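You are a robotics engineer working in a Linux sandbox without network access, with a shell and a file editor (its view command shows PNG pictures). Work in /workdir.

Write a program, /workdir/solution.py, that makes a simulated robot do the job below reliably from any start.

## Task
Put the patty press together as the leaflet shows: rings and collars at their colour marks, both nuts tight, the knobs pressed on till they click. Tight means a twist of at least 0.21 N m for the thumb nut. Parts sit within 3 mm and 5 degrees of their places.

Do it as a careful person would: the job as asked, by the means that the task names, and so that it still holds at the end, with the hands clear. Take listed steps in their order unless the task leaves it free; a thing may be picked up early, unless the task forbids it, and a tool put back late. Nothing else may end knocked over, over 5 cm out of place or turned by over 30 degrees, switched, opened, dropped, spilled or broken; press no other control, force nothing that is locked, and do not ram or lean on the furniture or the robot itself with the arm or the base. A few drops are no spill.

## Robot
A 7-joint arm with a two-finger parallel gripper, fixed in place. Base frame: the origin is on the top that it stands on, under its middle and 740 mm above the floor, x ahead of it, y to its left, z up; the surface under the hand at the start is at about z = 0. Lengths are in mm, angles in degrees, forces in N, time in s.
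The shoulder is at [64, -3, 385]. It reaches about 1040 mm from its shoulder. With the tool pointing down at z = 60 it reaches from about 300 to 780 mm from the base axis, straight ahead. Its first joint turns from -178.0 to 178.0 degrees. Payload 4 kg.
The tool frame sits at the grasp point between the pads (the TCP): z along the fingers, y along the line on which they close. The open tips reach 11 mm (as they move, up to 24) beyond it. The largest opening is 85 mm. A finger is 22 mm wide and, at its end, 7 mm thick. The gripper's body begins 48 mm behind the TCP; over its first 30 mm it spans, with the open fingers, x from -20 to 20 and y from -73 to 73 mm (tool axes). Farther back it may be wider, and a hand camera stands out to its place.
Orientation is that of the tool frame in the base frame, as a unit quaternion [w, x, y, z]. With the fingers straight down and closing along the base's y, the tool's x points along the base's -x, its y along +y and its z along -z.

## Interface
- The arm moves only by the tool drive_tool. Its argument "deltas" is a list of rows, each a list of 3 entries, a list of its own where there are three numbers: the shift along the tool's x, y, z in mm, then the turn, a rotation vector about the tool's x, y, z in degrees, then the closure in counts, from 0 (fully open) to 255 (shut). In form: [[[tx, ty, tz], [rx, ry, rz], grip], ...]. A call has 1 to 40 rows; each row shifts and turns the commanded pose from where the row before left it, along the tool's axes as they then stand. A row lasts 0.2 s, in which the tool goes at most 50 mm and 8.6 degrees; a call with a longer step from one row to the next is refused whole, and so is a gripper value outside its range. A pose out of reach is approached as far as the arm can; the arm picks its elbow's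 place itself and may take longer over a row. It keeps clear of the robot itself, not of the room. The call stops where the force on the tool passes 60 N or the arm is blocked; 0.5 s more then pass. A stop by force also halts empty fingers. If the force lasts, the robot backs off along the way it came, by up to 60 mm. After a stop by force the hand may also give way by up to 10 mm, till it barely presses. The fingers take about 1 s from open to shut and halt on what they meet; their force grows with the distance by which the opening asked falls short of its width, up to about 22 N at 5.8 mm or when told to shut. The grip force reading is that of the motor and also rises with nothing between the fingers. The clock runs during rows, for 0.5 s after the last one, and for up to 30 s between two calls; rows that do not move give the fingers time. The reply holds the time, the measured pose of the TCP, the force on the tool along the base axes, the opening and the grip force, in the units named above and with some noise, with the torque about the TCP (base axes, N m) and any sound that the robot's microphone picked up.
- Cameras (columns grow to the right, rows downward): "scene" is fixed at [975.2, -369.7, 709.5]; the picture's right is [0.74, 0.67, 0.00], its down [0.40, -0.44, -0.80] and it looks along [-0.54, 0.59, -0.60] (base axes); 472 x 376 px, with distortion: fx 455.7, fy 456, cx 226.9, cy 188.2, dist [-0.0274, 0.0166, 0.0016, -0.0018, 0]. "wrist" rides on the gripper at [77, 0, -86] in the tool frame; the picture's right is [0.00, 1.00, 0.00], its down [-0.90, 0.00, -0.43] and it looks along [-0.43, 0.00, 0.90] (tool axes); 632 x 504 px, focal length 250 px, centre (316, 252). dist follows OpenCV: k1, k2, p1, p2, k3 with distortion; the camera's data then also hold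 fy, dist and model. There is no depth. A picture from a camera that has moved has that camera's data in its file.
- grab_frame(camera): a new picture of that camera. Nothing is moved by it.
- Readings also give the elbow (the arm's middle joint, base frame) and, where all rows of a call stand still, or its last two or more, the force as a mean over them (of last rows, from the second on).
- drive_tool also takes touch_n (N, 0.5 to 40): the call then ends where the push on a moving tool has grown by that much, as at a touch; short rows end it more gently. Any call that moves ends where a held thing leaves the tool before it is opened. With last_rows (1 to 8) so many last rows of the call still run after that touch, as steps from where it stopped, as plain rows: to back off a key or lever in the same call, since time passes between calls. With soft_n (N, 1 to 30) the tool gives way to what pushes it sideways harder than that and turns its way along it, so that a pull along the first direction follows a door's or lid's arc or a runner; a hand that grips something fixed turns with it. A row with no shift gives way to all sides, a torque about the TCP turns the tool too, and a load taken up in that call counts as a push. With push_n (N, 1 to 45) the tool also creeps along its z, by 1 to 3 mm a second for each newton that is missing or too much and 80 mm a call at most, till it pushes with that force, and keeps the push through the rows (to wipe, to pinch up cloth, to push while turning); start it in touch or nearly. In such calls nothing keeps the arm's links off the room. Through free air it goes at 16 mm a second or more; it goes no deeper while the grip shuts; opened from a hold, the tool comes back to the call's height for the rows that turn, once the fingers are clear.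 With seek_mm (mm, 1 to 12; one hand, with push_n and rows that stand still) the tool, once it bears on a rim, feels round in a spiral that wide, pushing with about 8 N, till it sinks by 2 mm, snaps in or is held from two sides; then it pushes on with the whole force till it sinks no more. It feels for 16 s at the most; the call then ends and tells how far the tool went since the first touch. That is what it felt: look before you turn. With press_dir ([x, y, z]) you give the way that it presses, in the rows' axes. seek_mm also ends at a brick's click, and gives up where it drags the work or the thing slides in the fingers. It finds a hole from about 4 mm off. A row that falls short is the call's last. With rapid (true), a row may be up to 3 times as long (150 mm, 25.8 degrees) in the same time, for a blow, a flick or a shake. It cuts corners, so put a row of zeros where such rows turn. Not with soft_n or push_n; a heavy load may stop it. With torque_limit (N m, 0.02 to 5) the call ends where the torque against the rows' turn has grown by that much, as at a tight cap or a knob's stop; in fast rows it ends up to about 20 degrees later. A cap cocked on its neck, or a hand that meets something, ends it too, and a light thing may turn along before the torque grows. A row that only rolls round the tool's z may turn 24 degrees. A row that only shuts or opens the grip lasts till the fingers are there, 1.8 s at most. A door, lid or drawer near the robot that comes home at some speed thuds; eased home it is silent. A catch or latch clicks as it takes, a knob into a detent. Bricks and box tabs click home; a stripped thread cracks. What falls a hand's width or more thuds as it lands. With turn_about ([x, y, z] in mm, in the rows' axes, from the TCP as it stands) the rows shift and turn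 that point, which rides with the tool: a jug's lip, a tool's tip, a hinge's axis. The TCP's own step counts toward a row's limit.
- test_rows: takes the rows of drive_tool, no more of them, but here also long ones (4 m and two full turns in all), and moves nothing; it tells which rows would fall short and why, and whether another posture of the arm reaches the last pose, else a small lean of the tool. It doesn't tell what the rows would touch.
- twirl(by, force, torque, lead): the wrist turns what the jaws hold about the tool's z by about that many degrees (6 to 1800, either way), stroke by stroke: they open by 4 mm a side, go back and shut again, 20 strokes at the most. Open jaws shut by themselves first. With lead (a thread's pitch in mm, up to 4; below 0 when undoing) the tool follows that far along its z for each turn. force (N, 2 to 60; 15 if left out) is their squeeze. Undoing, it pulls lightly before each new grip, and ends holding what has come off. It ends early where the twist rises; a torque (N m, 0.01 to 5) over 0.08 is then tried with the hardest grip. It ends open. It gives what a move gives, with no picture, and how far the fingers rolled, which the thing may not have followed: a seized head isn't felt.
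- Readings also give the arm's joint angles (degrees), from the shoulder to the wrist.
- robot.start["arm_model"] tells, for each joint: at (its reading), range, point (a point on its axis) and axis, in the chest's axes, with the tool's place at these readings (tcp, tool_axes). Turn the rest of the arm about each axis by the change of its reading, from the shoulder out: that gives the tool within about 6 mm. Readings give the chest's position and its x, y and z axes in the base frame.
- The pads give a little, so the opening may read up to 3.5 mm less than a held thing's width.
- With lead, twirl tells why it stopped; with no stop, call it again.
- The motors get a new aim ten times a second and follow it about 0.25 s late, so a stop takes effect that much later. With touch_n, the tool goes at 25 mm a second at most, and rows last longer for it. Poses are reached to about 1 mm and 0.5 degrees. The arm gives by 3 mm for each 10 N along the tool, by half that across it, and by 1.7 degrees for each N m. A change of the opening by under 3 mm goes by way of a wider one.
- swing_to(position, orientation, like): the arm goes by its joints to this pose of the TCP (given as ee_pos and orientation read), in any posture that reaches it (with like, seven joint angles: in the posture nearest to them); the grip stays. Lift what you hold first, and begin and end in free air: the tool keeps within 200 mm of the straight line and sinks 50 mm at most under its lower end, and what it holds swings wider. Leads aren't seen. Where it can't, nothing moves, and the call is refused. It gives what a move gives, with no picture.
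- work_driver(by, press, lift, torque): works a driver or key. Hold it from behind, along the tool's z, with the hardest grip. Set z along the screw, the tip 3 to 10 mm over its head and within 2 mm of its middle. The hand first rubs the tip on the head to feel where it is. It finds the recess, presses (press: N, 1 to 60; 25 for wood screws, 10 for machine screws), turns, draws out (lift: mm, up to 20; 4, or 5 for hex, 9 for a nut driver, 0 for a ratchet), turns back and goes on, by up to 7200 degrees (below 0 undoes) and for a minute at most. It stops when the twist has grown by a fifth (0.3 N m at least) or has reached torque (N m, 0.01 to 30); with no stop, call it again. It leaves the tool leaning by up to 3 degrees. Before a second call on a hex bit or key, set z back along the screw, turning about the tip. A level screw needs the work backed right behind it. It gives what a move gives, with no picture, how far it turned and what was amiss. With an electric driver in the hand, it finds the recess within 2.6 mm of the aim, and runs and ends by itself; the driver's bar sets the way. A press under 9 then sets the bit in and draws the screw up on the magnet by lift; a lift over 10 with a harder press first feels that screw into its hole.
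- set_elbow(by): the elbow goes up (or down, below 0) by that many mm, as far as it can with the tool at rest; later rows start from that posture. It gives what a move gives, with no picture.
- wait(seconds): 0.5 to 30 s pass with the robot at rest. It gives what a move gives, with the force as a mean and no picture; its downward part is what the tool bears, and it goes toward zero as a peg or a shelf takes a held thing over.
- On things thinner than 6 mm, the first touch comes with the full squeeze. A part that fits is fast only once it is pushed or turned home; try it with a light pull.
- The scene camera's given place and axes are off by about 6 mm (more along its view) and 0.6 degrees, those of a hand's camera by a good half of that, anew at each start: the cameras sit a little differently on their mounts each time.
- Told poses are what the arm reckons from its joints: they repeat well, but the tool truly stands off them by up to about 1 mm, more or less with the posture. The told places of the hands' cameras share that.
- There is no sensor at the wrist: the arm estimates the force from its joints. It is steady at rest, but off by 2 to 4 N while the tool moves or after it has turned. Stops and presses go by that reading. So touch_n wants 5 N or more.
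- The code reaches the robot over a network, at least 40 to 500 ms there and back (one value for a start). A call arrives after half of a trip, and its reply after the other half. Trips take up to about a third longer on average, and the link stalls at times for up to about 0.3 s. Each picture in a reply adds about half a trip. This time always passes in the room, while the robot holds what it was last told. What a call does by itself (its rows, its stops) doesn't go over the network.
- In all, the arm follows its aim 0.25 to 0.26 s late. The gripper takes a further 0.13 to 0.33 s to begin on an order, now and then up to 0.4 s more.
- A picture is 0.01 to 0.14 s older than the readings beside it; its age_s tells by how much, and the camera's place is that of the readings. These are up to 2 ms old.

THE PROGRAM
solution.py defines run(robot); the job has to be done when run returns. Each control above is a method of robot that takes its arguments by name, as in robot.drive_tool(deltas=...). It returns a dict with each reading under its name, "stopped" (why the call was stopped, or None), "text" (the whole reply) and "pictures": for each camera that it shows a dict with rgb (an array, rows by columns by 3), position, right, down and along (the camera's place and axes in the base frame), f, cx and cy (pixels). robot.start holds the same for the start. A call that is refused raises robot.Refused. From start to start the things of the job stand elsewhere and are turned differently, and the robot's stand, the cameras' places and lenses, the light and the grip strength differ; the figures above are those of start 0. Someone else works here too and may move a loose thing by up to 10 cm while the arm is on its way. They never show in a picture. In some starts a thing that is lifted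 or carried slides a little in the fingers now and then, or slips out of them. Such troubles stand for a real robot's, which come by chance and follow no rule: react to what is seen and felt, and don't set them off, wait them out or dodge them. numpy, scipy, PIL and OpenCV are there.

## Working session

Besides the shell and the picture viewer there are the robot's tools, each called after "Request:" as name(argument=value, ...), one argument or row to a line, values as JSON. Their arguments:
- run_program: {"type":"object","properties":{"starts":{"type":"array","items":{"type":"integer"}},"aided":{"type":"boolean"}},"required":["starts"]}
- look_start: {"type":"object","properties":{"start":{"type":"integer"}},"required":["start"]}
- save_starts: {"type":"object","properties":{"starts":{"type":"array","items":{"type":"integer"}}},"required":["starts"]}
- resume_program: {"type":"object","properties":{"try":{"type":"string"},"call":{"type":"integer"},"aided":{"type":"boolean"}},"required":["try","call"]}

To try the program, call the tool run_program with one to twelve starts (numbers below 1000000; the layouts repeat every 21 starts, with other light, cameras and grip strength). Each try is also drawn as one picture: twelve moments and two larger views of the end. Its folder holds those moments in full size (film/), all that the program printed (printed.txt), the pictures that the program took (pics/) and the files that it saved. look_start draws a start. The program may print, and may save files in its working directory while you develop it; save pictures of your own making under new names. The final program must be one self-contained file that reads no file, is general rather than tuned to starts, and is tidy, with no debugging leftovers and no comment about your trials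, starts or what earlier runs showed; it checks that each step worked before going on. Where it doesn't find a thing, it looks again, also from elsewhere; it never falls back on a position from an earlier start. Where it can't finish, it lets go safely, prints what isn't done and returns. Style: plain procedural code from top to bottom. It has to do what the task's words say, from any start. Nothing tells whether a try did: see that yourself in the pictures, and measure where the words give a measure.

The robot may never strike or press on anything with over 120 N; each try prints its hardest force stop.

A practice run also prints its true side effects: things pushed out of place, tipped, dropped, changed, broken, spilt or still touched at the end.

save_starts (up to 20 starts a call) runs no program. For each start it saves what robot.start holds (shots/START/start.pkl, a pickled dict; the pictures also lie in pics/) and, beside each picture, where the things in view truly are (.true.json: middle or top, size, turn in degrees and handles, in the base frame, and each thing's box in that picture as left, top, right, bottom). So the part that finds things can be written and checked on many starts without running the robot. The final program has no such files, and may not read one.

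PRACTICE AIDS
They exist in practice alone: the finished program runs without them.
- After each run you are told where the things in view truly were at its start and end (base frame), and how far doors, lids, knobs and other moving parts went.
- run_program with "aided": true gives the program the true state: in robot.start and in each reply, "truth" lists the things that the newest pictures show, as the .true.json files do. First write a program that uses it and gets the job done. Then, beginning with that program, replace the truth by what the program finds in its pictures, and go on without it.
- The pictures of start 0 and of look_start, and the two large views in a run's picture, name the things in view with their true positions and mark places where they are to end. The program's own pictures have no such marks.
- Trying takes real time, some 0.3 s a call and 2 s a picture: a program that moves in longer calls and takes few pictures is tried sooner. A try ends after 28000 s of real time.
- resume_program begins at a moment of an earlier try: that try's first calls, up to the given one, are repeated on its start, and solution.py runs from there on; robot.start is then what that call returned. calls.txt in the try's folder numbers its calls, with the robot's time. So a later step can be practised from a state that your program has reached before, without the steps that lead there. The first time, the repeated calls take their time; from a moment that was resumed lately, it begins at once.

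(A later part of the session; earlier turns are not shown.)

```bash
cd /workdir && cat src/1_head.py src/2_vision.py; cat dev/t8.py dev/t8.sh; cat mk.sh
```

```text
"""Puts the patty press together in the leaflet's order.

Every part is found by fitting its outline to pictures of the wrist camera.
Lengths are in mm and angles in degrees. A pose is a pair: a place and a 3 x 3
matrix of axes. A part's place is the middle of its foot; its z axis points up
when it stands as it does in the press.
"""
from functools import lru_cache
from itertools import permutations, product
from types import SimpleNamespace

import cv2
import numpy as np
from scipy.spatial import ConvexHull, cKDTree
from scipy.spatial.transform import Rotation

UP = np.array([0.0, 0.0, 1.0])
LEVEL = np.eye(3)

# Round parts: outer wall as (radius, height) from the foot up, radius of the
# bore, circles that show as edges, and circles that show only on the outline.
SHAPES = {
    "disc": dict(wall=[(23, 0), (23, 10), (22.3, 11)], bore=0,
                 rims=[(23, 0.3), (23, 10.2), (4, 0)], soft=[]),
    "ring": dict(wall=[(27.9, 0), (27.9, 32)], bore=23.9,
                 rims=[(27.8, 0.2), (27.8, 31.8), (23.9, 0.2), (23.9, 31.8)], soft=[]),
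    "plunger": dict(wall=[(23, 0), (23, 10), (5, 10), (5, 81), (3.2, 84)], bore=0,
                    rims=[(22.9, 0.3), (22.9, 9.8), (5, 10), (3.2, 84)], soft=[(5, 81)]),
    "sleeve": dict(wall=[(10, 0), (10, 58)], bore=4.5,
                   rims=[(10, 0), (10, 58), (4.5, 0.3), (4.5, 57.7)], soft=[]),
    "collar": dict(wall=[(11, 0), (11, 14)], bore=5.6,
                   rims=[(10.9, 0.2), (10.9, 13.8), (5.6, 0.3), (5.6, 13.7)], soft=[]),
    "nut": dict(wall=[(7.7, 0), (7.7, 6), (14.5, 6), (14.5, 15.3), (7.7, 16)], bore=4.2,
                rims=[(14.4, 15.4), (7.7, 16), (4.2, 15.7), (7.7, 0), (4.2, 0.3)], soft=[(14.5, 6)]),
    "knob": dict(wall=[(9.2, 0), (9.2, 10), (15.2, 13.5), (15.2, 21.5), (13.6, 23.5), (7, 25), (0.1, 25.3)], bore=0,
                 rims=[(5, 0), (13.6, 23.5)], soft=[(9.2, 0), (15.2, 13.5), (15.2, 21.5), (7, 25)]),
}
BRIDGE_SIZE = (135, 16, 10)
BRIDGE_HOLES = [(-120, 5), (-68, 6), (0, 6), (68, 6), (120, 5)]
BASE_SIZE = (134, 54.1, 14)
STATIONS = (-68, 0, 68)
POSTS = (-120, 120)
POST_TOP = 97
MARK_Y, MARK_SIZE = -44.2, (22.85, 6.5)
MARK_COLOURS = ("red", "yellow", "green")
BOARD_TOP = 8
LYING_TILT = dict(disc=90, ring=90, plunger=103, sleeve=90, collar=90, nut=90, knob=66)
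SYMMETRIC = ("ring", "sleeve", "collar", "bridge")
LONG, COMPACT = ("plunger", "sleeve", "bridge"), ("collar", "nut", "knob")

# Heights of a part's foot where it begins to go on, and where it comes to rest.
HEIGHTS = dict(disc=(21, 14), ring=(25, 14), plunger=(46, 25), sleeve=(97, 14),
               bridge=(109, 72), nut=(97, 89.6), collar=(109, 82), knob=(109, 98))

# A plunger differs from a disc by its stem alone, a nut from a knob by its brass core.
LOOKALIKES = dict(disc="plunger", knob="nut")

# Kind, colour and number of the parts, in the order in which they are best told apart.
PARTS = ([("bridge", "black", 1)] + [("ring", colour, 1) for colour in MARK_COLOURS]
         + [("plunger", "steel", 3), ("disc", "pale", 3), ("sleeve", "pale", 2), ("nut", "black", 2), ("knob", "black", 3)]
         + [("collar", colour, 1) for colour in MARK_COLOURS])
COLOURS = {kind: colour for kind, colour, _ in PARTS}

state = SimpleNamespace()


# ---------------------------------------------------------------- geometry

def unit(v):
    return v / (np.linalg.norm(v, axis=-1, keepdims=True) + 1e-12)


def length(v):
    return np.linalg.norm(v, axis=-1)


def dot(a, b):
    return (a * b).sum(-1)


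def turn(vector):
    """The matrix of a rotation vector given in degrees."""
    return cv2.Rodrigues(np.radians(np.asarray(vector, float)))[0]


def turn_vector(axes):
    return np.degrees(Rotation.from_matrix(axes).as_rotvec())


def angle_about(a, b, axis):
    return np.degrees(np.arctan2(dot(np.cross(a, b), axis), dot(a, b)))


def angle_between(a, b):
    return np.degrees(np.arccos(np.clip(dot(a, b), -1, 1)))


def heading_of(v):
    return np.degrees(np.arctan2(v[..., 1], v[..., 0]))


def turn_onto(a, b):
    """The least rotation that takes direction a to direction b."""
    return turn(unit(np.cross(a, b + [1e-7, 2e-7, 0])) * angle_between(a, b))


def to_world(pose, points):
    return np.asarray(points) @ pose[1].T + pose[0]


def to_local(pose, points):
    return (np.asarray(points) - pose[0]) @ pose[1]


def compose(outer, inner):
    return to_world(outer, inner[0]), outer[1] @ inner[1]


def invert(pose):
    return -pose[0] @ pose[1], pose[1].T


def stacked(poses):
    return tuple(map(np.stack, zip(*poses)))


def best_of(entries, sign=1):
    """The entry whose first item is the highest, or with a sign of -1 the lowest."""
    return max(entries, key=lambda entry: sign * entry[0])


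def grid(*ranges):
    return np.stack(np.meshgrid(*ranges, indexing="ij"), -1).reshape(-1, len(ranges)).astype(float)


def box_points(low, high, spacing):
    """Points all over the surface of a box."""
    points = grid(*[np.linspace(a, b, int((b - a) / spacing) + 2) for a, b in zip(low, high)])
    return points[(np.isclose(points, low) | np.isclose(points, high)).any(1)]


def circle(radius, height, spacing, x=0.0):
    """Rows of point and tangent round a level circle."""
    a = np.linspace(0, 2 * np.pi, max(12, int(2 * np.pi * radius / spacing)), endpoint=False)
    return np.c_[x + radius * np.cos(a), radius * np.sin(a), height + 0 * a, -np.sin(a), np.cos(a), 0 * a]


def segment(a, b, spacing):
    """Rows of point and tangent along a straight edge, short of its ends."""
    a, b = np.array(a, float), np.array(b, float)
    count = max(1, round(length(b - a) / spacing))
    return np.c_[a + (np.arange(count)[:, None] + 0.5) / count * (b - a), np.tile(unit(b - a), (count, 1))]


# ---------------------------------------------------------------- shapes of the parts

def height_of(kind):
    return BRIDGE_SIZE[2] if kind == "bridge" else BASE_SIZE[2] if kind == "base" else SHAPES[kind]["wall"][-1][1]


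def radius_of(kind):
    return BRIDGE_SIZE[1] if kind == "bridge" else max(r for r, _ in SHAPES[kind]["wall"])


def middle_of(kind, pose):
    return to_world(pose, UP * height_of(kind) / 2)


@lru_cache(None)
def surface(kind, spacing=4.0):
    """Points all over a part, in its own axes."""
    if kind in SHAPES:
        shape = SHAPES[kind]
        path = [(shape["bore"], 0)] + shape["wall"] + [(shape["bore"], height_of(kind))]
        rows = np.vstack([segment((*a, 0), (*b, 0), spacing) for a, b in zip(path, path[1:])])
        return np.vstack([circle(r, h, spacing)[:, :3] for r, h in rows[:, :2]])
    x, y, z = BRIDGE_SIZE if kind == "bridge" else BASE_SIZE
    boxes = [((-x, -y, 0), (x, y, z))]
    if kind == "base":
        boxes += [((p - 4, -4, z), (p + 4, 4, POST_TOP)) for p in POSTS]
        boxes += [((p - 3, -3, z), (p + 3, 3, z + 7)) for p in STATIONS]
    return np.vstack([box_points(low, high, spacing) for low, high in boxes])


def runs_through(kind, points, rays):
    """Whether the rays from these points pass through a round part."""
    shape = SHAPES[kind]
    radii, heights = np.array(shape["wall"], float).T
    probe = points[:, None] + rays[:, None] * np.geomspace(1, 85, 36)[:, None]
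    r, h = np.hypot(probe[..., 0], probe[..., 1]), probe[..., 2]
    solid = (r < np.interp(h, heights, radii) - 0.25) & (r >= shape["bore"] * 1.04)
    return (solid & (h > 0.35) & (h < heights[-1] - 0.35)).any(1)


@lru_cache(None)
def round_model(kind, elevation, distance):
    """Edges and surface points of a round part that show to an eye in its x-z plane."""
    shape = SHAPES[kind]
    eye = distance * np.array([np.cos(np.radians(elevation)), 0, np.sin(np.radians(elevation))])
    spacing = 1.8 + radius_of(kind) / 16
    edges = [circle(r, h, spacing) for r, h in shape["rims"]]
    outline = [circle(r, h, spacing) for r, h in shape["soft"]]
    for (r0, h0), (r1, h1) in zip(shape["wall"], shape["wall"][1:]):
        if h1 - h0 > 1:
            c = (r0 + (r1 - r0) / (h1 - h0) * (eye[2] - h0)) / max(eye[0], 1e-3)
            for s in (np.sqrt(1 - c * c), -np.sqrt(1 - c * c)) if abs(c) < 1 else ():
                edges.append(segment((r0 * c, r0 * s, h0), (r1 * c, r1 * s, h1), spacing * distance / eye[0]))
    edges += [rows[~runs_through(kind, rows[:, :3], unit(rows[:, :3] - eye))] for rows in outline]
    edges = np.vstack(edges)
    skin = surface(kind, 2 * spacing)
    skin = skin[~runs_through(kind, skin, unit(eye - skin)) & runs_through(kind, skin, unit(skin - eye))]
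    return edges[~runs_through(kind, edges[:, :3], unit(eye - edges[:, :3]))], skin[::1 + len(skin) // 40]


def bridge_model(eye, on_side):
    x, y, top = BRIDGE_SIZE
    near, far = (top, 0) if eye[2] > top / 2 else (0, top)
    edges = [] if on_side else [circle(r, near, 2.5, at) for at, r in BRIDGE_HOLES]
    for s in (-1, 1):
        edges += [segment((-x, s * y, z), (x, s * y, z), 7) for z in (near, far) if z == near or s * eye[1] > y]
        edges += [segment((s * x, -y, z), (s * x, y, z), 3) for z in (near, far) if z == near or s * eye[0] > x]
        if on_side:
            edges.append(segment((s * x, np.sign(eye[1]) * y, 0), (s * x, np.sign(eye[1]) * y, top), 2))
    upper = ([np.sign(eye[1]) * y], (3, 7)) if on_side else ((-10, 10), [near])
    return np.vstack(edges), grid(np.linspace(-130, 130, 14), *upper)


def base_model(eye):
    x, y, top = BASE_SIZE
    a, b = MARK_SIZE
    edges = []
    for s in (-1, 1):
        edges += [segment((4 - x, s * y, top), (x - 4, s * y, top), 7),
                  segment((s * x, 4 - y, top), (s * x, y - 4, top), 5)]
        for at in STATIONS:
            edges += [segment((at - a + 4, MARK_Y + s * b, top), (at + a - 4, MARK_Y + s * b, top), 3),
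                      segment((at + s * a, MARK_Y - 3, top), (at + s * a, MARK_Y + 3, top), 1)]
        for at in POSTS:
            foot = np.array([at, 0, 0]) + 3.9 * s * unit(np.cross(UP, eye - [at, 0, 0]))
            edges.append(segment(foot + 20 * UP, foot + 92 * UP, 6))
    return np.vstack(edges), grid(STATIONS, [MARK_Y], [top])


def model(kind, pose, eye):
    """Edge points, their tangents and surface points of a part as an eye sees them."""
    eye = to_local(pose, eye)
    if kind in SHAPES:
        elevation = 2 * round(np.degrees(np.arctan2(eye[2], np.hypot(eye[0], eye[1]))) / 2)
        edges, skin = round_model(kind, elevation, 1.4 ** round(np.log(length(eye)) / np.log(1.4)))
        pose = pose[0], pose[1] @ turn(UP * heading_of(eye))
    else:
        edges, skin = bridge_model(eye, abs(pose[1][2, 2]) < 0.5) if kind == "bridge" else base_model(eye)
    return to_world(pose, edges[:, :3]), edges[:, 3:] @ pose[1].T, to_world(pose, skin)


# ---------------------------------------------------------------- shape of the robot

STAND = np.array([[-90.0, -140.0, 66.0], [120.0, 216.0, 101.0]])
POLE, POLE_RADIUS = np.array([-51.0, 166.0]), 31
SHOULDER = np.array([60.0, 0.0, 384.8])
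UPPER_ARM, FOREARM, HAND = 420.8, 314.4, 309.5
CAMERA_MOUNT = np.array([76.6, 0.0, -86.6]), Rotation.from_euler("xz", [-25.47, 90], degrees=True).as_matrix()

# The first joint ends short of the pole and of the robot's back, so that the arm never has to pass them.
# The wrist bends to one side only, as it cannot change sides without tipping what it holds.
JOINT_RANGE = np.array([[-85, 0, -175, 8, -175, -5, -175], [112, 126, 175, 149, 175, 117, 175]])
SWIVELS = np.arange(-100, 101, 10)


def tip_depth(opening):
    """How far the finger tips reach beyond the TCP."""
    return np.sqrt(57.15 ** 2 - (opening / 2 - 5.5) ** 2) - 32.55


def hand_boxes(opening):
    """The hand as boxes in the tool's axes; the first seven are fingers and palm."""
    gap, tip = opening / 2, tip_depth(opening)
    boxes = []
    for x, thick, back, front in ((11, 7.5, 12, 0), (11, 15, 40, 12), (18, 32, 66, 40)):
        boxes += [((-x, gap, tip - back), (x, gap + thick, tip - front)),
                  ((-x, -gap - thick, tip - back), (x, -gap, tip - front))]
    span = 62 + opening / 7
    return np.array(boxes + [((-20, -span, -100), (20, span, -48)), ((-46, -46, -300), (46, 46, -78)),
                             ((40, -19, -118), (97, 19, -76)), ((35, -50, -170), (78, 50, -130)),
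                             ((-63, -22, -138), (-35, 22, -82))], float)


@lru_cache(None)
def hand_points(opening, spacing):
    """Points all over the hand, closest together at the finger tips."""
    return np.vstack([box_points(low, high, spacing * (1 + max(0, -high[2]) / 20)) for low, high in hand_boxes(opening)])


def finger_tips(opening):
    points = hand_points(opening, 3.0)
    return points[points[:, 2] == points[:, 2].max()]


def carried(poses, points):
    """Where points that ride with the tool are at each of many poses."""
    return points @ np.swapaxes(poses[1], -1, -2) + poses[0][..., None, :]


def pointing_down(heading):
    """The axes of a tool that points down, with its camera looking along the heading."""
    return turn(UP * heading) * [-1, 1, -1]


def stand_gap(points):
    """How far points are from the robot's plate and from the pole on it, which has a flange."""
    plate = length(points - np.clip(points, *STAND))
    pole = length(points[..., :2] - POLE) - np.interp(points[..., 2], (60, 95, 115, 140), (0, 49, 49, POLE_RADIUS))
    return np.minimum(plate, pole)


def pole_gap(elbow, wrist):
    """How far the arm's middle line is from the pole. The elbow is bulkier than the links."""
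    along = np.linspace(0, 1, 10)[:, None]
    elbow, wrist = elbow[..., None, :2], wrist[..., None, :2]
    links = np.concatenate([elbow + (SHOULDER[:2] - elbow) * along, elbow + (wrist - elbow) * along], -2)
    gaps = length(links - POLE)
    return np.minimum(gaps.min(-1), gaps[..., 0] - 44)


def arm_at(joints):
    """The elbow, the wrist and the tool's pose for rows of joint angles."""
    upper = Rotation.from_euler("ZY", joints[:, :2], degrees=True)
    fore = upper * Rotation.from_euler("ZY", joints[:, 2:4] * [-1, 1], degrees=True)
    hand = fore * Rotation.from_euler("ZYZ", joints[:, 4:] * [-1, 1, -1], degrees=True)
    elbow = SHOULDER + upper.apply(UP * UPPER_ARM)
    wrist = elbow + fore.apply(UP * FOREARM)
    return elbow, wrist, (wrist + hand.apply(UP * HAND), hand.as_matrix() * [-1, -1, 1])


def postures(poses):
    """The joint angles of every posture that reaches each pose, and how strained it is."""
    z, y = poses[1][..., None, :, 2], poses[1][..., None, :, 1]
    wrist = poses[0][..., None, :] - HAND * z - SHOULDER
    reach, out = length(wrist)[..., None], unit(wrist)
    along = (reach ** 2 + UPPER_ARM ** 2 - FOREARM ** 2) / (2 * reach)
    above, swivel = unit(UP - out * out[..., 2:]), np.radians(SWIVELS)[:, None]
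    aside = np.cos(swivel) * above + np.sin(swivel) * np.cross(out, above)
    elbow = along * out + np.sqrt(np.maximum(UPPER_ARM ** 2 - along ** 2, 1)) * aside
    upper, fore = unit(elbow), unit(wrist - elbow)
    lift, bend = unit(np.cross(UP, upper)), np.cross(aside, out)
    nod = unit(np.cross(fore, z) + 1e-6 * bend)
    joints = np.stack([heading_of(upper), angle_between(UP, upper), -angle_about(lift, bend, upper),
                       angle_about(upper, fore, bend), -angle_about(bend, nod, fore),
                       angle_about(fore, z, nod), -angle_about(nod, -y, z)], -1)
    room = np.minimum(joints - JOINT_RANGE[0], JOINT_RANGE[1] - joints)
    gap = pole_gap(elbow + SHOULDER, wrist + SHOULDER)
    strain = ((SWIVELS / 30) ** 2 + (joints[..., 4] / 110) ** 2 + np.maximum(122 - gap, 0) ** 2 / 200
              + (np.maximum([25, 12, 25, 25, 25, 18, 25] - room, 0) ** 2).sum(-1) / 200
              + (overreach(elbow + SHOULDER) / 20) ** 2)
    return joints, np.where((room.min(-1) > 5) & (gap > 94), strain, np.inf)


# ---------------------------------------------------------------- pictures

TINTS = ("red", "yellow", "green", "blue", "black", "pale", "steel")

# Views keep their images as whole numbers, in these fractions of a unit.
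STEP = np.float32(0.01)


def camera_axes(picture):
    u, _, v = np.linalg.svd(np.array([picture["right"], picture["down"], picture["along"]], float).T)
    return u @ v


def colour_masks(rgb):
    """Which pixels have which tints, a bit for each, with the colour cast taken out."""
    sample = rgb[::4, ::4].reshape(-1, 3)
    grey = sample[(sample.min(1) > 0.72 * sample.max(1)) & (sample.min(1) > 60) & (sample.max(1) < 245)]
    white = np.median(grey, 0) if len(grey) > 100 else np.full(3, 150, np.float32)
    r, g, b = np.moveaxis((rgb + 4) / (white + 4), -1, 0)
    most, least = np.maximum(np.maximum(r, g), b), np.minimum(np.minimum(r, g), b)
    masks = dict(red=(r > 1.45 * g) & (r > 1.4 * b) & (g - b < 0.35 * (r - b)),
                 yellow=(r > 1.35 * b) & (g - b > 0.45 * (r - b)) & (g < 1.12 * r),
                 green=(g > 1.2 * r) & (g > 1.1 * b),
                 blue=(b > 1.35 * r) & (b > 1.08 * g) & (b - r > 0.1),
                 black=(most < 0.75) & (most - least < 0.16),
                 pale=(most > 0.3) & (least > 0.7 * most))
    masks["black"] |= cv2.dilate(masks["black"].astype(np.uint8), np.ones((7, 7))).astype(bool) & masks["yellow"]
    masks["steel"] = masks["pale"] | masks["blue"] & (least > 0.5 * most)
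    return sum(masks[name].astype(np.uint8) << bit for bit, name in enumerate(TINTS))


def edge_field(smooth):
    """Edge direction at twice its angle, with a strength that levels off at 1,
    and the squared contrast of an edge that just stands out from the grain."""
    gx, gy = cv2.Scharr(smooth, -1, 1, 0) / 32, cv2.Scharr(smooth, -1, 0, 1) / 32
    field = np.dstack([(gx * gx - gy * gy).sum(2), 2 * (gx * gy).sum(2)])
    power = (gx * gx + gy * gy).sum(2)
    faint = 7 + 3 * np.median(power)
    floor = 1.3 * faint + 0.15 * cv2.dilate(power, np.ones((5, 5)))
    return cv2.GaussianBlur(field / (power + floor)[..., None], (0, 0), 0.8), faint


def make_view(picture, tool=None, opening=85.0):
    """A picture made ready for measuring. A wrist picture comes with the tool's pose."""
    smooth = cv2.GaussianBlur(np.asarray(picture["rgb"], np.float32), (0, 0), 0.6)
    field, faint = edge_field(smooth)
    view = SimpleNamespace(smooth=np.round(smooth / STEP).astype(np.int16), field=np.round(field / STEP).astype(np.int16),
                           faint=faint, colours=colour_masks(smooth), clear=np.zeros(smooth.shape[:2], np.uint8),
                           tool=tool, told=(np.array(picture["position"], float), camera_axes(picture)),
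                           focal=picture["f"], centre=np.array([picture["cx"], picture["cy"]], float))
    view.clear[4:-4, 4:-4] = 1
    if tool is None:
        return view
    return hiding(view, [to_world(tool, grid(*box.T)) for box in hand_boxes(opening)[:7]])


def camera_of(view):
    return view.told if view.tool is None else compose(view.tool, state.mount)


def project(view, points):
    local = to_local(camera_of(view), points)
    return local[..., :2] / np.maximum(local[..., 2:], 1) * view.focal + view.centre


def rays_of(view, pixels):
    flat = (np.asarray(pixels, float) - view.centre) / view.focal
    return np.concatenate([flat, np.ones_like(flat[..., :1])], -1) @ camera_of(view)[1].T


def on_level(view, pixels, z):
    eye, rays = camera_of(view)[0], rays_of(view, pixels)
    return eye + rays * (z - eye[2]) / np.minimum(rays[..., 2:], -1e-3)


def sample(image, pixels, how=cv2.INTER_LINEAR):
    """The image's values at any array of pixels; zero outside it."""
    count = pixels.size // 2
    padded = np.zeros((count // 256 + 1, 256, 2), np.float32)
    padded.reshape(-1, 2)[:count] = pixels.reshape(-1, 2)
    values = cv2.remap(image, padded, None, how).reshape((-1,) + image.shape[2:])
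    return values[:count].reshape(pixels.shape[:-1] + image.shape[2:])


def shows(view, points):
    return sample(view.clear, project(view, points), cv2.INTER_NEAREST) > 0


def tinted(view, colour):
    """The pixels that show this colour."""
    return cv2.min(view.colours & (1 << TINTS.index(colour)), view.clear)


def hiding(view, bodies):
    """The view without the pixels that these convex bodies cover."""
    clear = view.clear.copy()
    for points in bodies:
        hull = cv2.convexHull(np.clip(project(view, points), -3000, 3000).astype(np.int32))
        cv2.fillConvexPoly(clear, hull, 0)
        cv2.polylines(clear, [hull], True, 0, 3)
    return SimpleNamespace(**{**vars(view), "clear": clear})


# ---------------------------------------------------------------- fitting outlines

def outline_pixels(view, points, tangents):
    pixels = project(view, points)
    along = unit(project(view, points + 0.1 * tangents) - pixels)
    return pixels, np.stack([-along[..., 1], along[..., 0]], -1)


def doubled(normals):
    """Directions at twice their angle, to be held against a view's edge field."""
    x, y = normals.T
    return np.c_[x * x - y * y, 2 * x * y].astype(np.float32) * STEP


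def nearest_edges(view, kind, pose, reach):
    """For each edge point that shows: the point, how its picture moves across the edge for
    each mm that it moves, the offset in pixels to the nearest like edge, and that edge's weight."""
    eye, axes = camera_of(view)
    points, tangents, _ = model(kind, pose, eye)
    keep = shows(view, points)
    points = points[keep]
    if not len(points):
        return points, points, np.zeros(0), np.zeros(0)
    pixels, normals = outline_pixels(view, points, tangents[keep])
    steps = np.arange(-reach - 1.5, reach + 1.6, 0.5)
    line = pixels[:, None] + steps[:, None] * normals[:, None]
    side = (normals[:, ::-1] * [1, -1])[:, None]
    left, mid, right = (sample(view.smooth, line + s * side, cv2.INTER_CUBIC) * STEP for s in (-1, 0, 1))
    profile = (left + 2 * mid + right) / 4
    across = length(profile[:, 2:] - profile[:, :-2])
    a, b, c = across[:, :-2], across[:, 1:-1], across[:, 2:]
    peak = (b > a) & (b >= c) & (b > length(right - left)[:, 2:-2] * 0.9)
    weight = peak * b * b / (b * b + view.faint + 0.1 * b.max(1, keepdims=True) ** 2)
    offset = steps[2:-2] + 0.25 * (a - c) / np.minimum(a - 2 * b + c, -1e-6) * peak
    best = np.arange(len(points)), (weight * np.exp(-0.7 * (offset / reach) ** 2)).argmax(1)
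    local = to_local((eye, axes), points)
    slope = np.c_[normals, -dot(normals, local[:, :2]) / local[:, 2]] * view.focal / local[:, 2:]
    return points, slope @ axes.T, offset[best], weight[best]


def robust_solve(matrix, offsets, weights, scale, prior, pull):
    """Least squares that discounts outliers; prior is the weight that draws the step to pull."""
    step = np.zeros(matrix.shape[1])
    for width in (3, 1.5, 1, 1):
        w = weights / (1 + ((offsets - matrix @ step) / (width * scale)) ** 2) ** 2
        step = np.linalg.solve(matrix.T @ (matrix * w[:, None]) + np.diag(prior),
                               matrix.T @ (w * offsets) + prior * pull)
    return step


def nudged(pose, pivot, step):
    """The pose shifted by step[:3] and turned about the pivot by step[3:]."""
    rotation = turn(step[3:])
    return pivot + step[:3] + rotation @ (pose[0] - pivot), rotation @ pose[1]


def motion_rows(points, slopes, pivot):
    return np.c_[slopes, np.radians(np.cross(points - pivot, slopes))]


def fit(views, kind, pose, freedom, reaches=(4, 3, 2, 1.5), frame=LEVEL, pivot=None):
    """Draws a part's outline onto the edges in the views. freedom says how far it is
    likely to be off along and about the axes of frame."""
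    prior = 1 / np.maximum(np.array(freedom, float), 1e-3) ** 2
    basis = np.kron(np.eye(2), frame)
    total = np.zeros(6)
    for reach in reaches:
        about = middle_of(kind, pose) if pivot is None else pivot
        points, slopes, offsets, weights = map(np.concatenate, zip(*[nearest_edges(v, kind, pose, reach) for v in views]))
        step = robust_solve(motion_rows(points, slopes, about) @ basis, offsets, weights, reach / 2, prior, -total)
        pose, total = nudged(pose, about, basis @ step), total + step
    return pose


def support(views, kind, colour, pose, outline_only=False):
    """How well the views bear out that the part is at this pose, from 0 to 1.
    A stem, a brass core and the bridge's holes have to show on their own, unless the bridge is on its side."""
    edge = tint = count = 0.0
    cores = []
    for view in views:
        points, _, offsets, weights = nearest_edges(view, kind, pose, 1.5)
        every, _, skin = model(kind, pose, camera_of(view)[0])
        skin = skin[shows(view, skin)]
        if len(points) and (len(skin) or not colour):
            share, hits = len(points) / len(every), weights * np.exp(-(offsets / 1.1) ** 2)
            edge += share * hits.mean()
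            tint += share * (np.mean(sample(tinted(view, colour), project(view, skin))) if colour else 1)
            count += share
            core = hits[length(to_local(pose, points) * [kind in SHAPES, 1, 0]) < 8]
            cores += [core.mean()] if len(core) > len(every) / 8 else []
    edge /= max(count, 0.3)
    if kind == "bridge" and abs(pose[1][2, 2]) < 0.5:
        edge *= 0.75
    elif kind in ("bridge", *LOOKALIKES.values()) and not outline_only:
        edge = min(edge, 1.05 * np.mean(sorted(cores)[len(cores) // 2:] or [0]))
    return edge * np.interp(tint / max(count, 1e-6), (0.8, 0.98) if kind == "sleeve" else (0, 0.75), (0, 1))


def shifted_pixels(pixels, moves):
    return (np.tile(moves.astype(np.float32), len(pixels)) + pixels.astype(np.float32).ravel()).reshape(len(moves), -1, 2)


def match(view, kind, colour, pose, shifts):
    """A quick score for the part at each of many small shifts from a pose."""
    points, tangents, skin = model(kind, pose, camera_of(view)[0])
    thin = 1 + len(points) // 70
    pixels, normals = outline_pixels(view, points[::thin], tangents[::thin])
    wanted, middle = doubled(normals), middle_of(kind, pose)
    moves = project(view, middle + shifts) - project(view, middle)
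    edge = sample(view.field, shifted_pixels(pixels, moves)).reshape(len(shifts), -1) @ wanted.ravel() / len(pixels)
    tint = sample(tinted(view, colour), shifted_pixels(project(view, skin[::2]), moves)).mean(1)
    return edge * np.minimum(1, tint / 0.7)


def calibrate(views, things):
    """Finds how the wrist camera truly sits, from things seen in views from many sides.
    things lists (kind, pose, freedom); their bettered poses are returned."""
    poses = [pose for _, pose, _ in things]
    prior = 1 / np.maximum(np.concatenate([[3, 3, 3, 0.4, 0.4, 0.4]] + [f for _, _, f in things]), 1e-3) ** 2
    for reach in (7, 5, 4, 3, 2, 1.5, 1.5):
        rows = []
        for view, (k, (kind, _, _)) in product(views, enumerate(things)):
            eye, axes = camera_of(view)
            points, slopes, offsets, weights = nearest_edges(view, kind, poses[k], reach)
            block = np.zeros((len(points), len(prior)))
            block[:, :6] = -motion_rows(points, slopes, eye) @ np.kron(np.eye(2), view.tool[1])
            block[:, 6 * k + 6:6 * k + 12] = motion_rows(points, slopes, poses[k][0])
            rows.append((block, offsets, weights))
        step = robust_solve(*map(np.concatenate, zip(*rows)), reach / 2, prior, 0)
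        state.mount = nudged(state.mount, state.mount[0], step[:6])
        poses = [nudged(pose, pose[0], step[6 * k + 6:6 * k + 12]) for k, pose in enumerate(poses)]
    return poses


# t8.py RUNGLOB k n : replays the first survey
from lib import *
import lib,re
class Done(Exception): pass
runs=sorted(sum([glob.glob('/workdir/runs/'+g) for g in sys.argv[1].split(',')],[]))[int(sys.argv[2])::int(sys.argv[3])]
ims=[]
for r in runs:
    s=int(r.split('start')[-1]);c=min(int(re.search(r'c(\d+)\.st',f).group(1)) for f in glob.glob(r+'/c*.st'))
    loadstate(r,f'c{c}',views=False);old=state.loose;ns=pickle.load(open(f'{r}/c{c}.st','rb'))['first_views']
    state.loose=[];state.fitted=[];state.area=None;state.clutter=np.zeros((0,3));V=[loadview(r,n) for n in ns];t=time.time();n=[0]
    def look_twice():
        if n[0]+2>len(V): raise Done
        n[0]+=2;note_room(*V[n[0]-2:n[0]]);return V[n[0]-2:n[0]]
    hist=[]
    lib.travel=lambda *a:hist.append(missing());lib.best_lookout=lambda *a:None;lib.look_twice=look_twice
    try: search(missing(),sum([look_twice() for _ in range(4)],[]),patience=10)
    except Done: print('ran out',end=' ')
    odd=[f'{p.kind} {p.pose[0].round()} t{angle_between(p.pose[1][:,2],UP):.0f} s{p.score:.2f}' for p in state.loose if not any(q.kind==p.kind and length(middle_of(q.kind,q.pose)-middle_of(p.kind,p.pose))<3 for q in old)]
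    O=[p for p in state.loose if not any(q.kind==p.kind and length(middle_of(q.kind,q.pose)-middle_of(p.kind,p.pose))<3 for q in old)]
    for p in O:
        q=min(old,key=lambda q:length(q.pose[0]-p.pose[0]));odd.append(f'OLD {q.kind} {q.pose[0].round()} t{angle_between(q.pose[1][:,2],UP):.0f} s{q.score:.2f}')
        ims+=([crop(v,p.kind,p.pose,180,text=f'{s} {v.n}') for v in p.views[:4]]+[np.zeros((180,180,3),'uint8')]*4)[:4]
    if ims: pickle.dump(ims,open(f'/tmp/ims{sys.argv[2]}.pkl','wb'))
    print(s,n,len(V),f'{time.time()-t:.0f}s',missing(),'last',[k for k,_ in hist[-1]] if hist else '','min %.2f'%min(p.score for p in state.loose),odd,flush=True)
#!/bin/bash
cd /workdir/dev; rm -f /tmp/ims?.pkl; export OMP_NUM_THREADS=1 OPENBLAS_NUM_THREADS=1; python t8.py "$1" 0 2 > /tmp/a0 2>&1 & python t8.py "$1" 1 2 > /tmp/a1 2>&1; wait; cat /tmp/a0 /tmp/a1
python -c "
from lib import *
I=sum([pickle.load(open(f,'rb')) for f in sorted(glob.glob('/tmp/ims?.pkl'))],[])
I and sheet(I,8)"
#!/bin/bash
cd /workdir; cat src/[0-9]*.py dev/debug.py "$@" > solution.py; python -m pyflakes solution.py 2>/dev/null; python -m py_compile solution.py
```

```bash
cd /workdir && cat src/3_room.py src/4_moving.py src/5_finding.py
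```

```text
# ---------------------------------------------------------------- what is known of the room

CELL, MAP_CELLS, MAP_CORNER = 2.0, 850, np.array([-650.0, -850.0])
MARGINS = {2: 200.0, 4: 8.0, 8: 2.0, 16: 0.6}
TRAVEL_HEIGHT = 145


def cells_of(points):
    index = np.clip((points[..., :2] - MAP_CORNER) / CELL, 0, MAP_CELLS - 1).astype(int)
    return index[..., 0], index[..., 1]


def bodies(without=None):
    """Kind and pose of the base, of the parts on it and of the loose parts."""
    if state.base is None:
        return []
    return ([("base", state.base)]
            + [(part.kind, compose(state.base, part.pose)) for part in state.fitted if part is not without]
            + [(part.kind, part.pose) for part in state.loose if part is not without])


def height_maps(without=None):
    """For each margin, the height below which something is within that margin."""
    heights = (state.board_votes > 0).astype(np.float32) * BOARD_TOP
    points = np.vstack([to_world(pose, surface(kind, CELL)) for kind, pose in bodies(without)] + [state.clutter] + state.bumps[-2:])
    np.maximum.at(heights, cells_of(points), points[:, 2])
    return {margin: cv2.dilate(heights + (heights > BOARD_TOP) * np.float32(margin * 0.7),
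                               cv2.getStructuringElement(cv2.MORPH_ELLIPSE, (margin + 1, margin + 1)))
            for margin in MARGINS}


def crowding(maps, points, under_plate=False):
    """A cost for bringing each set of points straight down to where they are."""
    cells = cells_of(points)
    depths = {margin: (maps[margin][cells] - points[..., 2]).max(-1) for margin in MARGINS}
    gap = stand_gap(points if under_plate else np.maximum(points, [-np.inf, -np.inf, STAND[1, 2]])).min(-1)
    return (sum(cost * (depths[margin] > 0) * (1 + depths[margin] / 50) for margin, cost in MARGINS.items())
            + np.interp(gap, (3, 5, 10, 20), (200, 14, 4, 0)))


def free_area():
    """The sides of the area that the robot and the parts take up."""
    known = [state.start, SHOULDER + [0, -80, 0], np.r_[POLE, 0]] + state.visited
    extents = dict(base=grid(POSTS, (-50, 50), [0]), bridge=grid(POSTS, [0], [0]))
    for kind, pose in bodies():
        known += list(to_world(pose, extents.get(kind, [UP * height_of(kind) / 2])))
    return ConvexHull(np.array(known)[:, :2], qhull_options="QJ").equations


def overreach(points, inset=0):
    """How far points are beyond a border round the area in which things were first found. A wall may be there."""
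    sides = free_area() if state.area is None else state.area
    return np.maximum((points[..., :2] @ sides[:, :2].T + sides[:, 2]).max(-1) - state.border + inset, 0)


def hand_overreach(poses):
    corners = np.vstack([grid(*box.T) for box in hand_boxes(60)[6:]] + [circle(62, -HAND, 50)[:, :3]])
    return overreach(carried(poses, corners * [0.92, 0.92, 1])).max(-1)


def in_sight(maps, eyes, points):
    """Whether nothing tall stands between each eye and each point."""
    probes = points[:, None] + (eyes[..., None, None, :] - points[:, None]) * np.geomspace(0.07, 0.9, 14)[:, None]
    return ((maps[8][cells_of(probes)] < np.maximum(probes[..., 2], 60)) & (stand_gap(probes) > 5)).all(-1)


def without_robot(view):
    """The view without the stand and its pole."""
    eye, axes = camera_of(view)
    pole = np.vstack([circle(POLE_RADIUS + 3, z, 20)[:, :3] for z in range(100, 700, 20)]) + np.r_[POLE, 0]
    ahead = [points[(points - eye) @ axes[:, 2] > 25] for points in (box_points(*STAND, 25), pole)]
    return hiding(view, [points for points in ahead if len(points)])


def stereo_points(views):
    """Points on whatever has texture, from two views side by side."""
    left, right = sorted(views, key=lambda view: dot(view.tool[0], views[0].tool[1][:, 1]))
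    (eye, axes), other = camera_of(left), camera_of(right)[0]
    common = turn_onto(axes[:, 0], unit(other - eye)) @ axes
    rows, columns = left.clear.shape
    flat = (np.dstack(np.meshgrid(np.arange(columns), np.arange(rows))) - left.centre) / left.focal
    rays = np.dstack([flat, np.ones((rows, columns))]) @ common.T
    pixels = [project(view, camera_of(view)[0] + 100 * rays) for view in (left, right)]
    greys = [np.pad(sample(view.smooth.mean(2) * STEP, p).astype(np.uint8), ((0, 0), (96, 0)))
             for view, p in zip((left, right), pixels)]
    matcher = cv2.StereoSGBM_create(0, 96, 5, 200, 1200, 1, 31, 15, 150, 1)
    shift = matcher.compute(*greys)[:, 96:] / 16
    across, down = (np.abs(cv2.Sobel(greys[0], cv2.CV_32F, *order))[:, 96:] for order in ((1, 0), (0, 1)))
    good = (across > 28) & (across > 0.45 * down) & (shift > 14)
    points = eye + rays[good] * (left.focal * length(other - eye) / shift[good])[:, None]
    for view in (left, right):
        clear = cv2.erode(without_robot(view).clear, np.ones((13, 21)))
        points = points[sample(clear, project(view, points), cv2.INTER_NEAREST) > 0]
    return points


def note_room(left, right):
    """Adds the boards and the clutter that two views show to what is known."""
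    points = stereo_points([left, right])
    points = points[(points[:, 2] > 28) & (points[:, 2] < 300) & (length(points[:, :2] - SHOULDER[:2]) > 200)]
    if len(points) > 12:
        points = points[cKDTree(points).query(points, [12])[0][:, 0] < 8]
        state.clutter = np.unique(np.vstack([state.clutter, np.round(points / 3) * 3]), axis=0)
    drop_parts_from_clutter()
    index = grid(*[np.arange(max(i - 170, 0), min(i + 170, MAP_CELLS)) for i in cells_of(left.tool[0])]).astype(int)
    spots = np.c_[MAP_CORNER + (index + 0.5) * CELL, np.full(len(index), BOARD_TOP)]
    blue = sample(tinted(left, "blue"), project(left, spots), cv2.INTER_NEAREST)
    weight = shows(without_robot(left), spots) * (300 / length(spots - camera_of(left)[0])) ** 3
    state.board_votes[index[:, 0], index[:, 1]] += weight * (blue - 0.3)


def drop_parts_from_clutter():
    """Takes the known parts and stray specks out of the clutter."""
    for kind, pose in bodies():
        gaps = cKDTree(to_world(pose, surface(kind, 8.0))[:, :2]).query(state.clutter[:, :2], distance_upper_bound=30)[0]
        state.clutter = state.clutter[gaps > (14 if kind in SHAPES else 22)]
    if len(state.clutter):
        state.clutter = state.clutter[cKDTree(state.clutter).query(state.clutter, [28])[0][:, 0] < 45]


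# ---------------------------------------------------------------- moving

def note(reply):
    """Keeps the readings of a reply."""
    w, x, y, z = reply["orientation"]
    state.tool = np.array(reply["ee_pos"], float), Rotation.from_quat([x, y, z, w]).as_matrix()
    state.joints, state.opening = np.array(reply["joint angles"], float), reply["gripper_width"]
    state.heard += " " + str(reply.get("heard") or "")
    return reply


def counts_for(opening):
    return int(np.clip(round((85.5 - opening) / 0.336), 0, 255))


def raised(pose, by):
    return pose[0] + UP * np.asarray(by)[..., None], pose[1]


def drive(goal, step=30.0, **options):
    """Takes the tool straight to a pose. Returns whether it got there without a stop."""
    start = state.aim
    shift, rotation = goal[0] - start[0], turn_vector(start[1].T @ goal[1])
    count = int(max(length(shift) / step, length(rotation) / 6)) + 1
    rows = [[(shift / count @ start[1] @ turn(rotation * k / count)).tolist(), (rotation / count).tolist(), state.grip]
            for k in range(count)]
    for first in range(0, count, 40):
        stopped = note(state.robot.drive_tool(deltas=rows[first:first + 40], **options))["stopped"]
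        if stopped:
            break
    arrived = not stopped and length(state.tool[0] - goal[0]) < 4
    on_line = start[0] + unit(shift) * dot(state.tool[0] - start[0], unit(shift))
    if arrived:
        state.aim = goal
    elif length(rotation) < 1 and length(on_line - state.tool[0]) < 2:
        state.aim = on_line, goal[1]
    else:
        state.aim = state.tool
    return arrived


def set_opening(opening):
    """Opens or closes the fingers; 0 shuts them with their whole force."""
    state.grip = counts_for(opening) if opening else 255
    note(state.robot.drive_tool(deltas=[[[0, 0, 0], [0, 0, 0], state.grip]]))


def swing(joints, retreat=True):
    """Takes the arm by its joints to a posture. Returns whether it got there.
    Where the arm meets something, it goes back and from then on keeps farther from where walls may be."""
    before = present_posture()
    place, axes = (a[0] for a in arm_at(joints[None])[2])
    x, y, z, w = Rotation.from_matrix(axes).as_quat().tolist()
    stopped = note(state.robot.swing_to(position=place.tolist(), orientation=[w, x, y, z], like=joints.tolist()))["stopped"]
    arrived = not stopped and length(state.tool[0] - place) < 4 and length(turn_vector(state.tool[1].T @ axes)) < 2
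    state.aim = (place, axes) if arrived else state.tool
    if not arrived and "left the tool" not in (stopped or "") and retreat:
        state.border = max(state.border - 15, 0)
        swing(before, False)
    return arrived


def present_posture():
    joints = postures(state.aim)[0]
    return joints[length(joints - state.joints).argmin()]


def load_points(spacing):
    """Points on the hand and on what it holds, in the tool's axes."""
    points = hand_points(round(min(state.opening, 85)), spacing)
    return np.vstack([points, to_world(state.held.pose, surface(state.held.kind, 8.0))]) if state.held else points


def route_risk(maps, routes):
    """A cost for the detour and for what the arm comes near when it swings through each row of postures."""
    along, legs = np.linspace(0, 1, 10)[:, None], np.diff(routes, axis=1)
    elbow, wrist, poses = arm_at((routes[:, :-1, None] + legs[:, :, None] * along).reshape(-1, 7))
    points, places = carried(poses, load_points(12.0)), poses[0].reshape(-1, len(along), 3)
    straight = places[:, :1] + (places[:, -1:] - places[:, :1]) * along
    dangers = np.stack([3 * (np.maximum(maps[16][cells_of(points)] + 10, 125) - points[..., 2]).max(-1),
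                        2 * (117 - pole_gap(elbow, wrist)), 3 * (30 - stand_gap(points).min(-1)),
                        hand_overreach(poses) - 16, overreach(elbow) / 8, length(places - straight).ravel() - 170,
                        (straight[..., 2].min(1, keepdims=True) - places[..., 2]).ravel() - 35])
    dangers = np.maximum(dangers, 0).reshape(len(dangers), len(routes), -1)
    detour = np.abs(legs).max(2).sum(1) - np.abs(legs.sum(1)).max(1)
    return (dangers.max(2) - dangers[..., [0, -1]].max(2)).sum(0) + detour / 15 + legs.shape[1]


def route(maps, goal, refusals):
    """The postures by way of which the arm swings most safely to a goal; more of them are tried while the risk is high.
    After refusals, other ways get their turn."""
    start = present_posture()
    found = [(route_risk(maps, np.array([[start, goal]]))[0] + 1000 * refusals, [start, goal])]
    for count, bearable in ((1, 4), (1, 15), (2, 20), (2, 30), (3, 40)):
        if best_of(found, -1)[0] > bearable:
            risk, way = np.inf, np.linspace(start, goal, count + 2)
            for spread in (2, 1.5, 1, 0.7, 0.4):
                trials = np.tile(way, (90, 1, 1))
                scatter = state.random.uniform(0, spread, (90, count, 1)) * [12, 9, 12, 14, 12, 16, 35]
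                trials[:, 1:-1] = np.clip(state.random.normal(way[1:-1], scatter), JOINT_RANGE[0] + 12, JOINT_RANGE[1] - 8)
                risks = route_risk(maps, trials) + state.random.uniform(0, 3 * refusals, 90)
                risk, way = best_of([(risk, way), *zip(risks, trials)], -1)
                if risk < bearable + 2 * refusals:
                    break
            found.append((risk, way))
    return best_of(found, -1)[1][1:]


def rise():
    """Lifts the hand and its load to where they can travel: straight up, once clear of the robot's plate."""
    tips = to_world(state.aim, UP * 18)
    out = way_out(tips, state.aim[1])
    if tips[2] < STAND[0, 2] and length(out) > 2:
        drive((state.aim[0] + UP * 15 + out, state.aim[1]), 10)
    lack = TRAVEL_HEIGHT - to_world(state.aim, load_points(12.0))[:, 2].min()
    return lack < 4 or drive(raised(state.aim, lack), 25)


def travel(goal):
    """Swings to a posture, by way of another one where that is safer. Returns whether it got there."""
    maps = height_maps()
    for refusals in range(24):
        try:
            if state.joints[5] < 0:
                swing(np.maximum(state.joints, JOINT_RANGE[0] + 10), False)
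            return all(swing(leg) for leg in route(maps, goal, refusals))
        except state.robot.Refused:
            continue
    return False


def look():
    """A new view from the wrist camera."""
    picture = state.robot.grab_frame(camera="wrist")["pictures"]["wrist"]
    return make_view(picture, (state.tool[0], camera_axes(picture) @ CAMERA_MOUNT[1].T), state.opening)


# ---------------------------------------------------------------- finding the base

def base_in(view):
    """The likeliest base in a view, from its row of marks: support, pose and the marks' colours."""
    spots = {}
    for colour in MARK_COLOURS:
        _, _, stats, centres = cv2.connectedComponentsWithStats(tinted(view, colour))
        largest = [k for k in np.argsort(-stats[:, 4])[:25] if k and stats[k, 4] >= 10]
        spots[colour] = on_level(view, centres[largest], BASE_SIZE[2])
    found = [(0.0, None, None)]
    for order in permutations(MARK_COLOURS):
        for first, last in product(spots[order[0]], spots[order[2]]):
            middle = (first + last) / 2
            if abs(length(last - first) - 2 * STATIONS[2]) < 18 and (length(spots[order[1]] - middle) < 9).any():
                axes = turn(UP * heading_of(last - first))
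                pose = middle - axes @ [0, MARK_Y, BASE_SIZE[2]], axes
                pose = fit([view], "base", pose, [6, 6, 0, 0, 0, 3], (6, 4, 3, 2))
                found.append((support([view], "base", None, pose), pose, order))
    return best_of(found)


def look_twice():
    """Two views side by side, which also tell what stands in the room."""
    first = look()
    sides = state.aim[0] + np.outer([-40, 40], state.aim[1][:, 1]), np.stack([state.aim[1]] * 2)
    joints, strain = postures(sides)
    cost = ((strain + length(joints - state.joints) / 2).min(1) + (hand_overreach(sides) / 15) ** 2
            + crowding(height_maps(), carried(sides, load_points(12.0))))
    drive((sides[0][cost.argmin()], state.aim[1]), 21)
    views = [first, look()]
    if length(views[1].tool[0] - first.tool[0]) > 25:
        note_room(*views)
    return views


def table_spots():
    spots = grid(np.arange(-600, 1000, 35), np.arange(-800, 800, 35), [BOARD_TOP])
    under_stand = ((spots > STAND[0] + 30) & (spots < STAND[1] - 30))[:, :2].all(1)
    return spots[(length(spots[:, :2] - SHOULDER[:2]) < 900) & ~under_stand]


def coverage(maps, tools, spots):
    """How well the wrist camera sees each spot from each pose of the tool, from 0 to 1."""
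    eyes = carried(tools, state.mount[0][None])
    x, y, z = np.moveaxis((spots - eyes) @ tools[1] @ state.mount[1], -1, 0)
    framed = (np.abs(x) < 1.1 * z) & (y > -0.85 * z) & (y < np.where(np.abs(x) < 0.25 * z, 0.55, 0.12) * z)
    return framed * in_sight(maps, eyes[:, 0], spots) * np.clip((560 - length(spots - eyes)) / 200, 0, 1)


def best_lookout(centres, spread, looked_from):
    """The posture from which most shows of what is near these centres and has not been seen yet."""
    maps, spots = height_maps(), table_spots()
    need = np.exp(-cKDTree(np.array(centres)[:, :2]).query(spots[:, :2])[0] / spread) * (maps[16][cells_of(spots)] < 125)
    if looked_from:
        need *= np.exp(-2 * coverage(maps, stacked(looked_from), spots).sum(0))
    spots = spots[state.random.choice(len(spots), 160, p=need / need.sum())]
    places = spots[state.random.integers(len(spots), size=4000)] + state.random.normal(0, 140, (4000, 3))
    places = places[np.argsort(overreach(places), kind="stable")[:500]]
    places[:, 2] = state.random.uniform(190, 290, len(places))
    leans = state.random.normal(0, 16, (len(places), 3)) * [1, 1, 0]
    tools = places, np.stack([turn(lean) @ pointing_down(state.random.uniform(0, 360)) for lean in leans])
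    joints, strain = postures(tools)
    effort = strain + np.abs(joints - state.joints).max(-1) / 20
    risk = (hand_overreach(tools) / 10) ** 3 + 20 * crowding(maps, carried(raised(tools, -25), load_points(12.0)))
    best = ((coverage(maps, tools, spots).sum(1) + 0.01) / (14 + effort.min(1) + risk)).argmax()
    return joints[best, effort[best].argmin()]


def posture_for(pose):
    joints, strain = postures(pose)
    effort = strain + np.abs(joints - state.joints).max(-1) / 100
    return joints[effort.argmin()] if np.isfinite(effort.min()) else None


def sight_base():
    """Looks for the base with both cameras, from one place after another."""
    looked_from = []
    for _ in range(10):
        for view in (look(), make_view(state.robot.grab_frame(camera="scene")["pictures"]["scene"])):
            score, pose, order = base_in(view)
            if score > 0.3:
                state.base, state.marks = pose, order
                return
        looked_from.append(state.tool)
        travel(best_lookout([state.start], 400, looked_from))
        state.visited.append(state.tool[0])
    raise RuntimeError("the base was not found")


def measure_base():
    """Looks at the base from all sides, which gives its pose and how the camera truly sits."""
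    for _ in range(3):
        sight_base()
        inward = heading_of(SHOULDER - state.base[0])
        views = []
        for roll in np.array([135, 45, -45, -135]) * (1 if state.joints[6] > 0 else -1):
            above = state.base[0] + turn(UP * inward) @ [0, roll / 2.5, TRAVEL_HEIGHT + 15]
            posture = posture_for((above, pointing_down(inward + roll)))
            if posture is not None and travel(posture):
                views += look_twice()
        score, pose, order = best_of([base_in(view) for view in views[::2]] + [(0.0, None, None)])
        if score > 0.25 and len(views) > 4:
            state.mount = CAMERA_MOUNT
            pose = fit(views, "base", pose, [9, 9, 0, 0, 0, 3], (12, 9, 7))
            state.base, state.marks = calibrate(views, [("base", pose, [9, 9, 0, 0, 0, 9])])[0], order
            if support(views, "base", None, state.base) > 0.5:
                return views
    raise RuntimeError("the base could not be measured")
```

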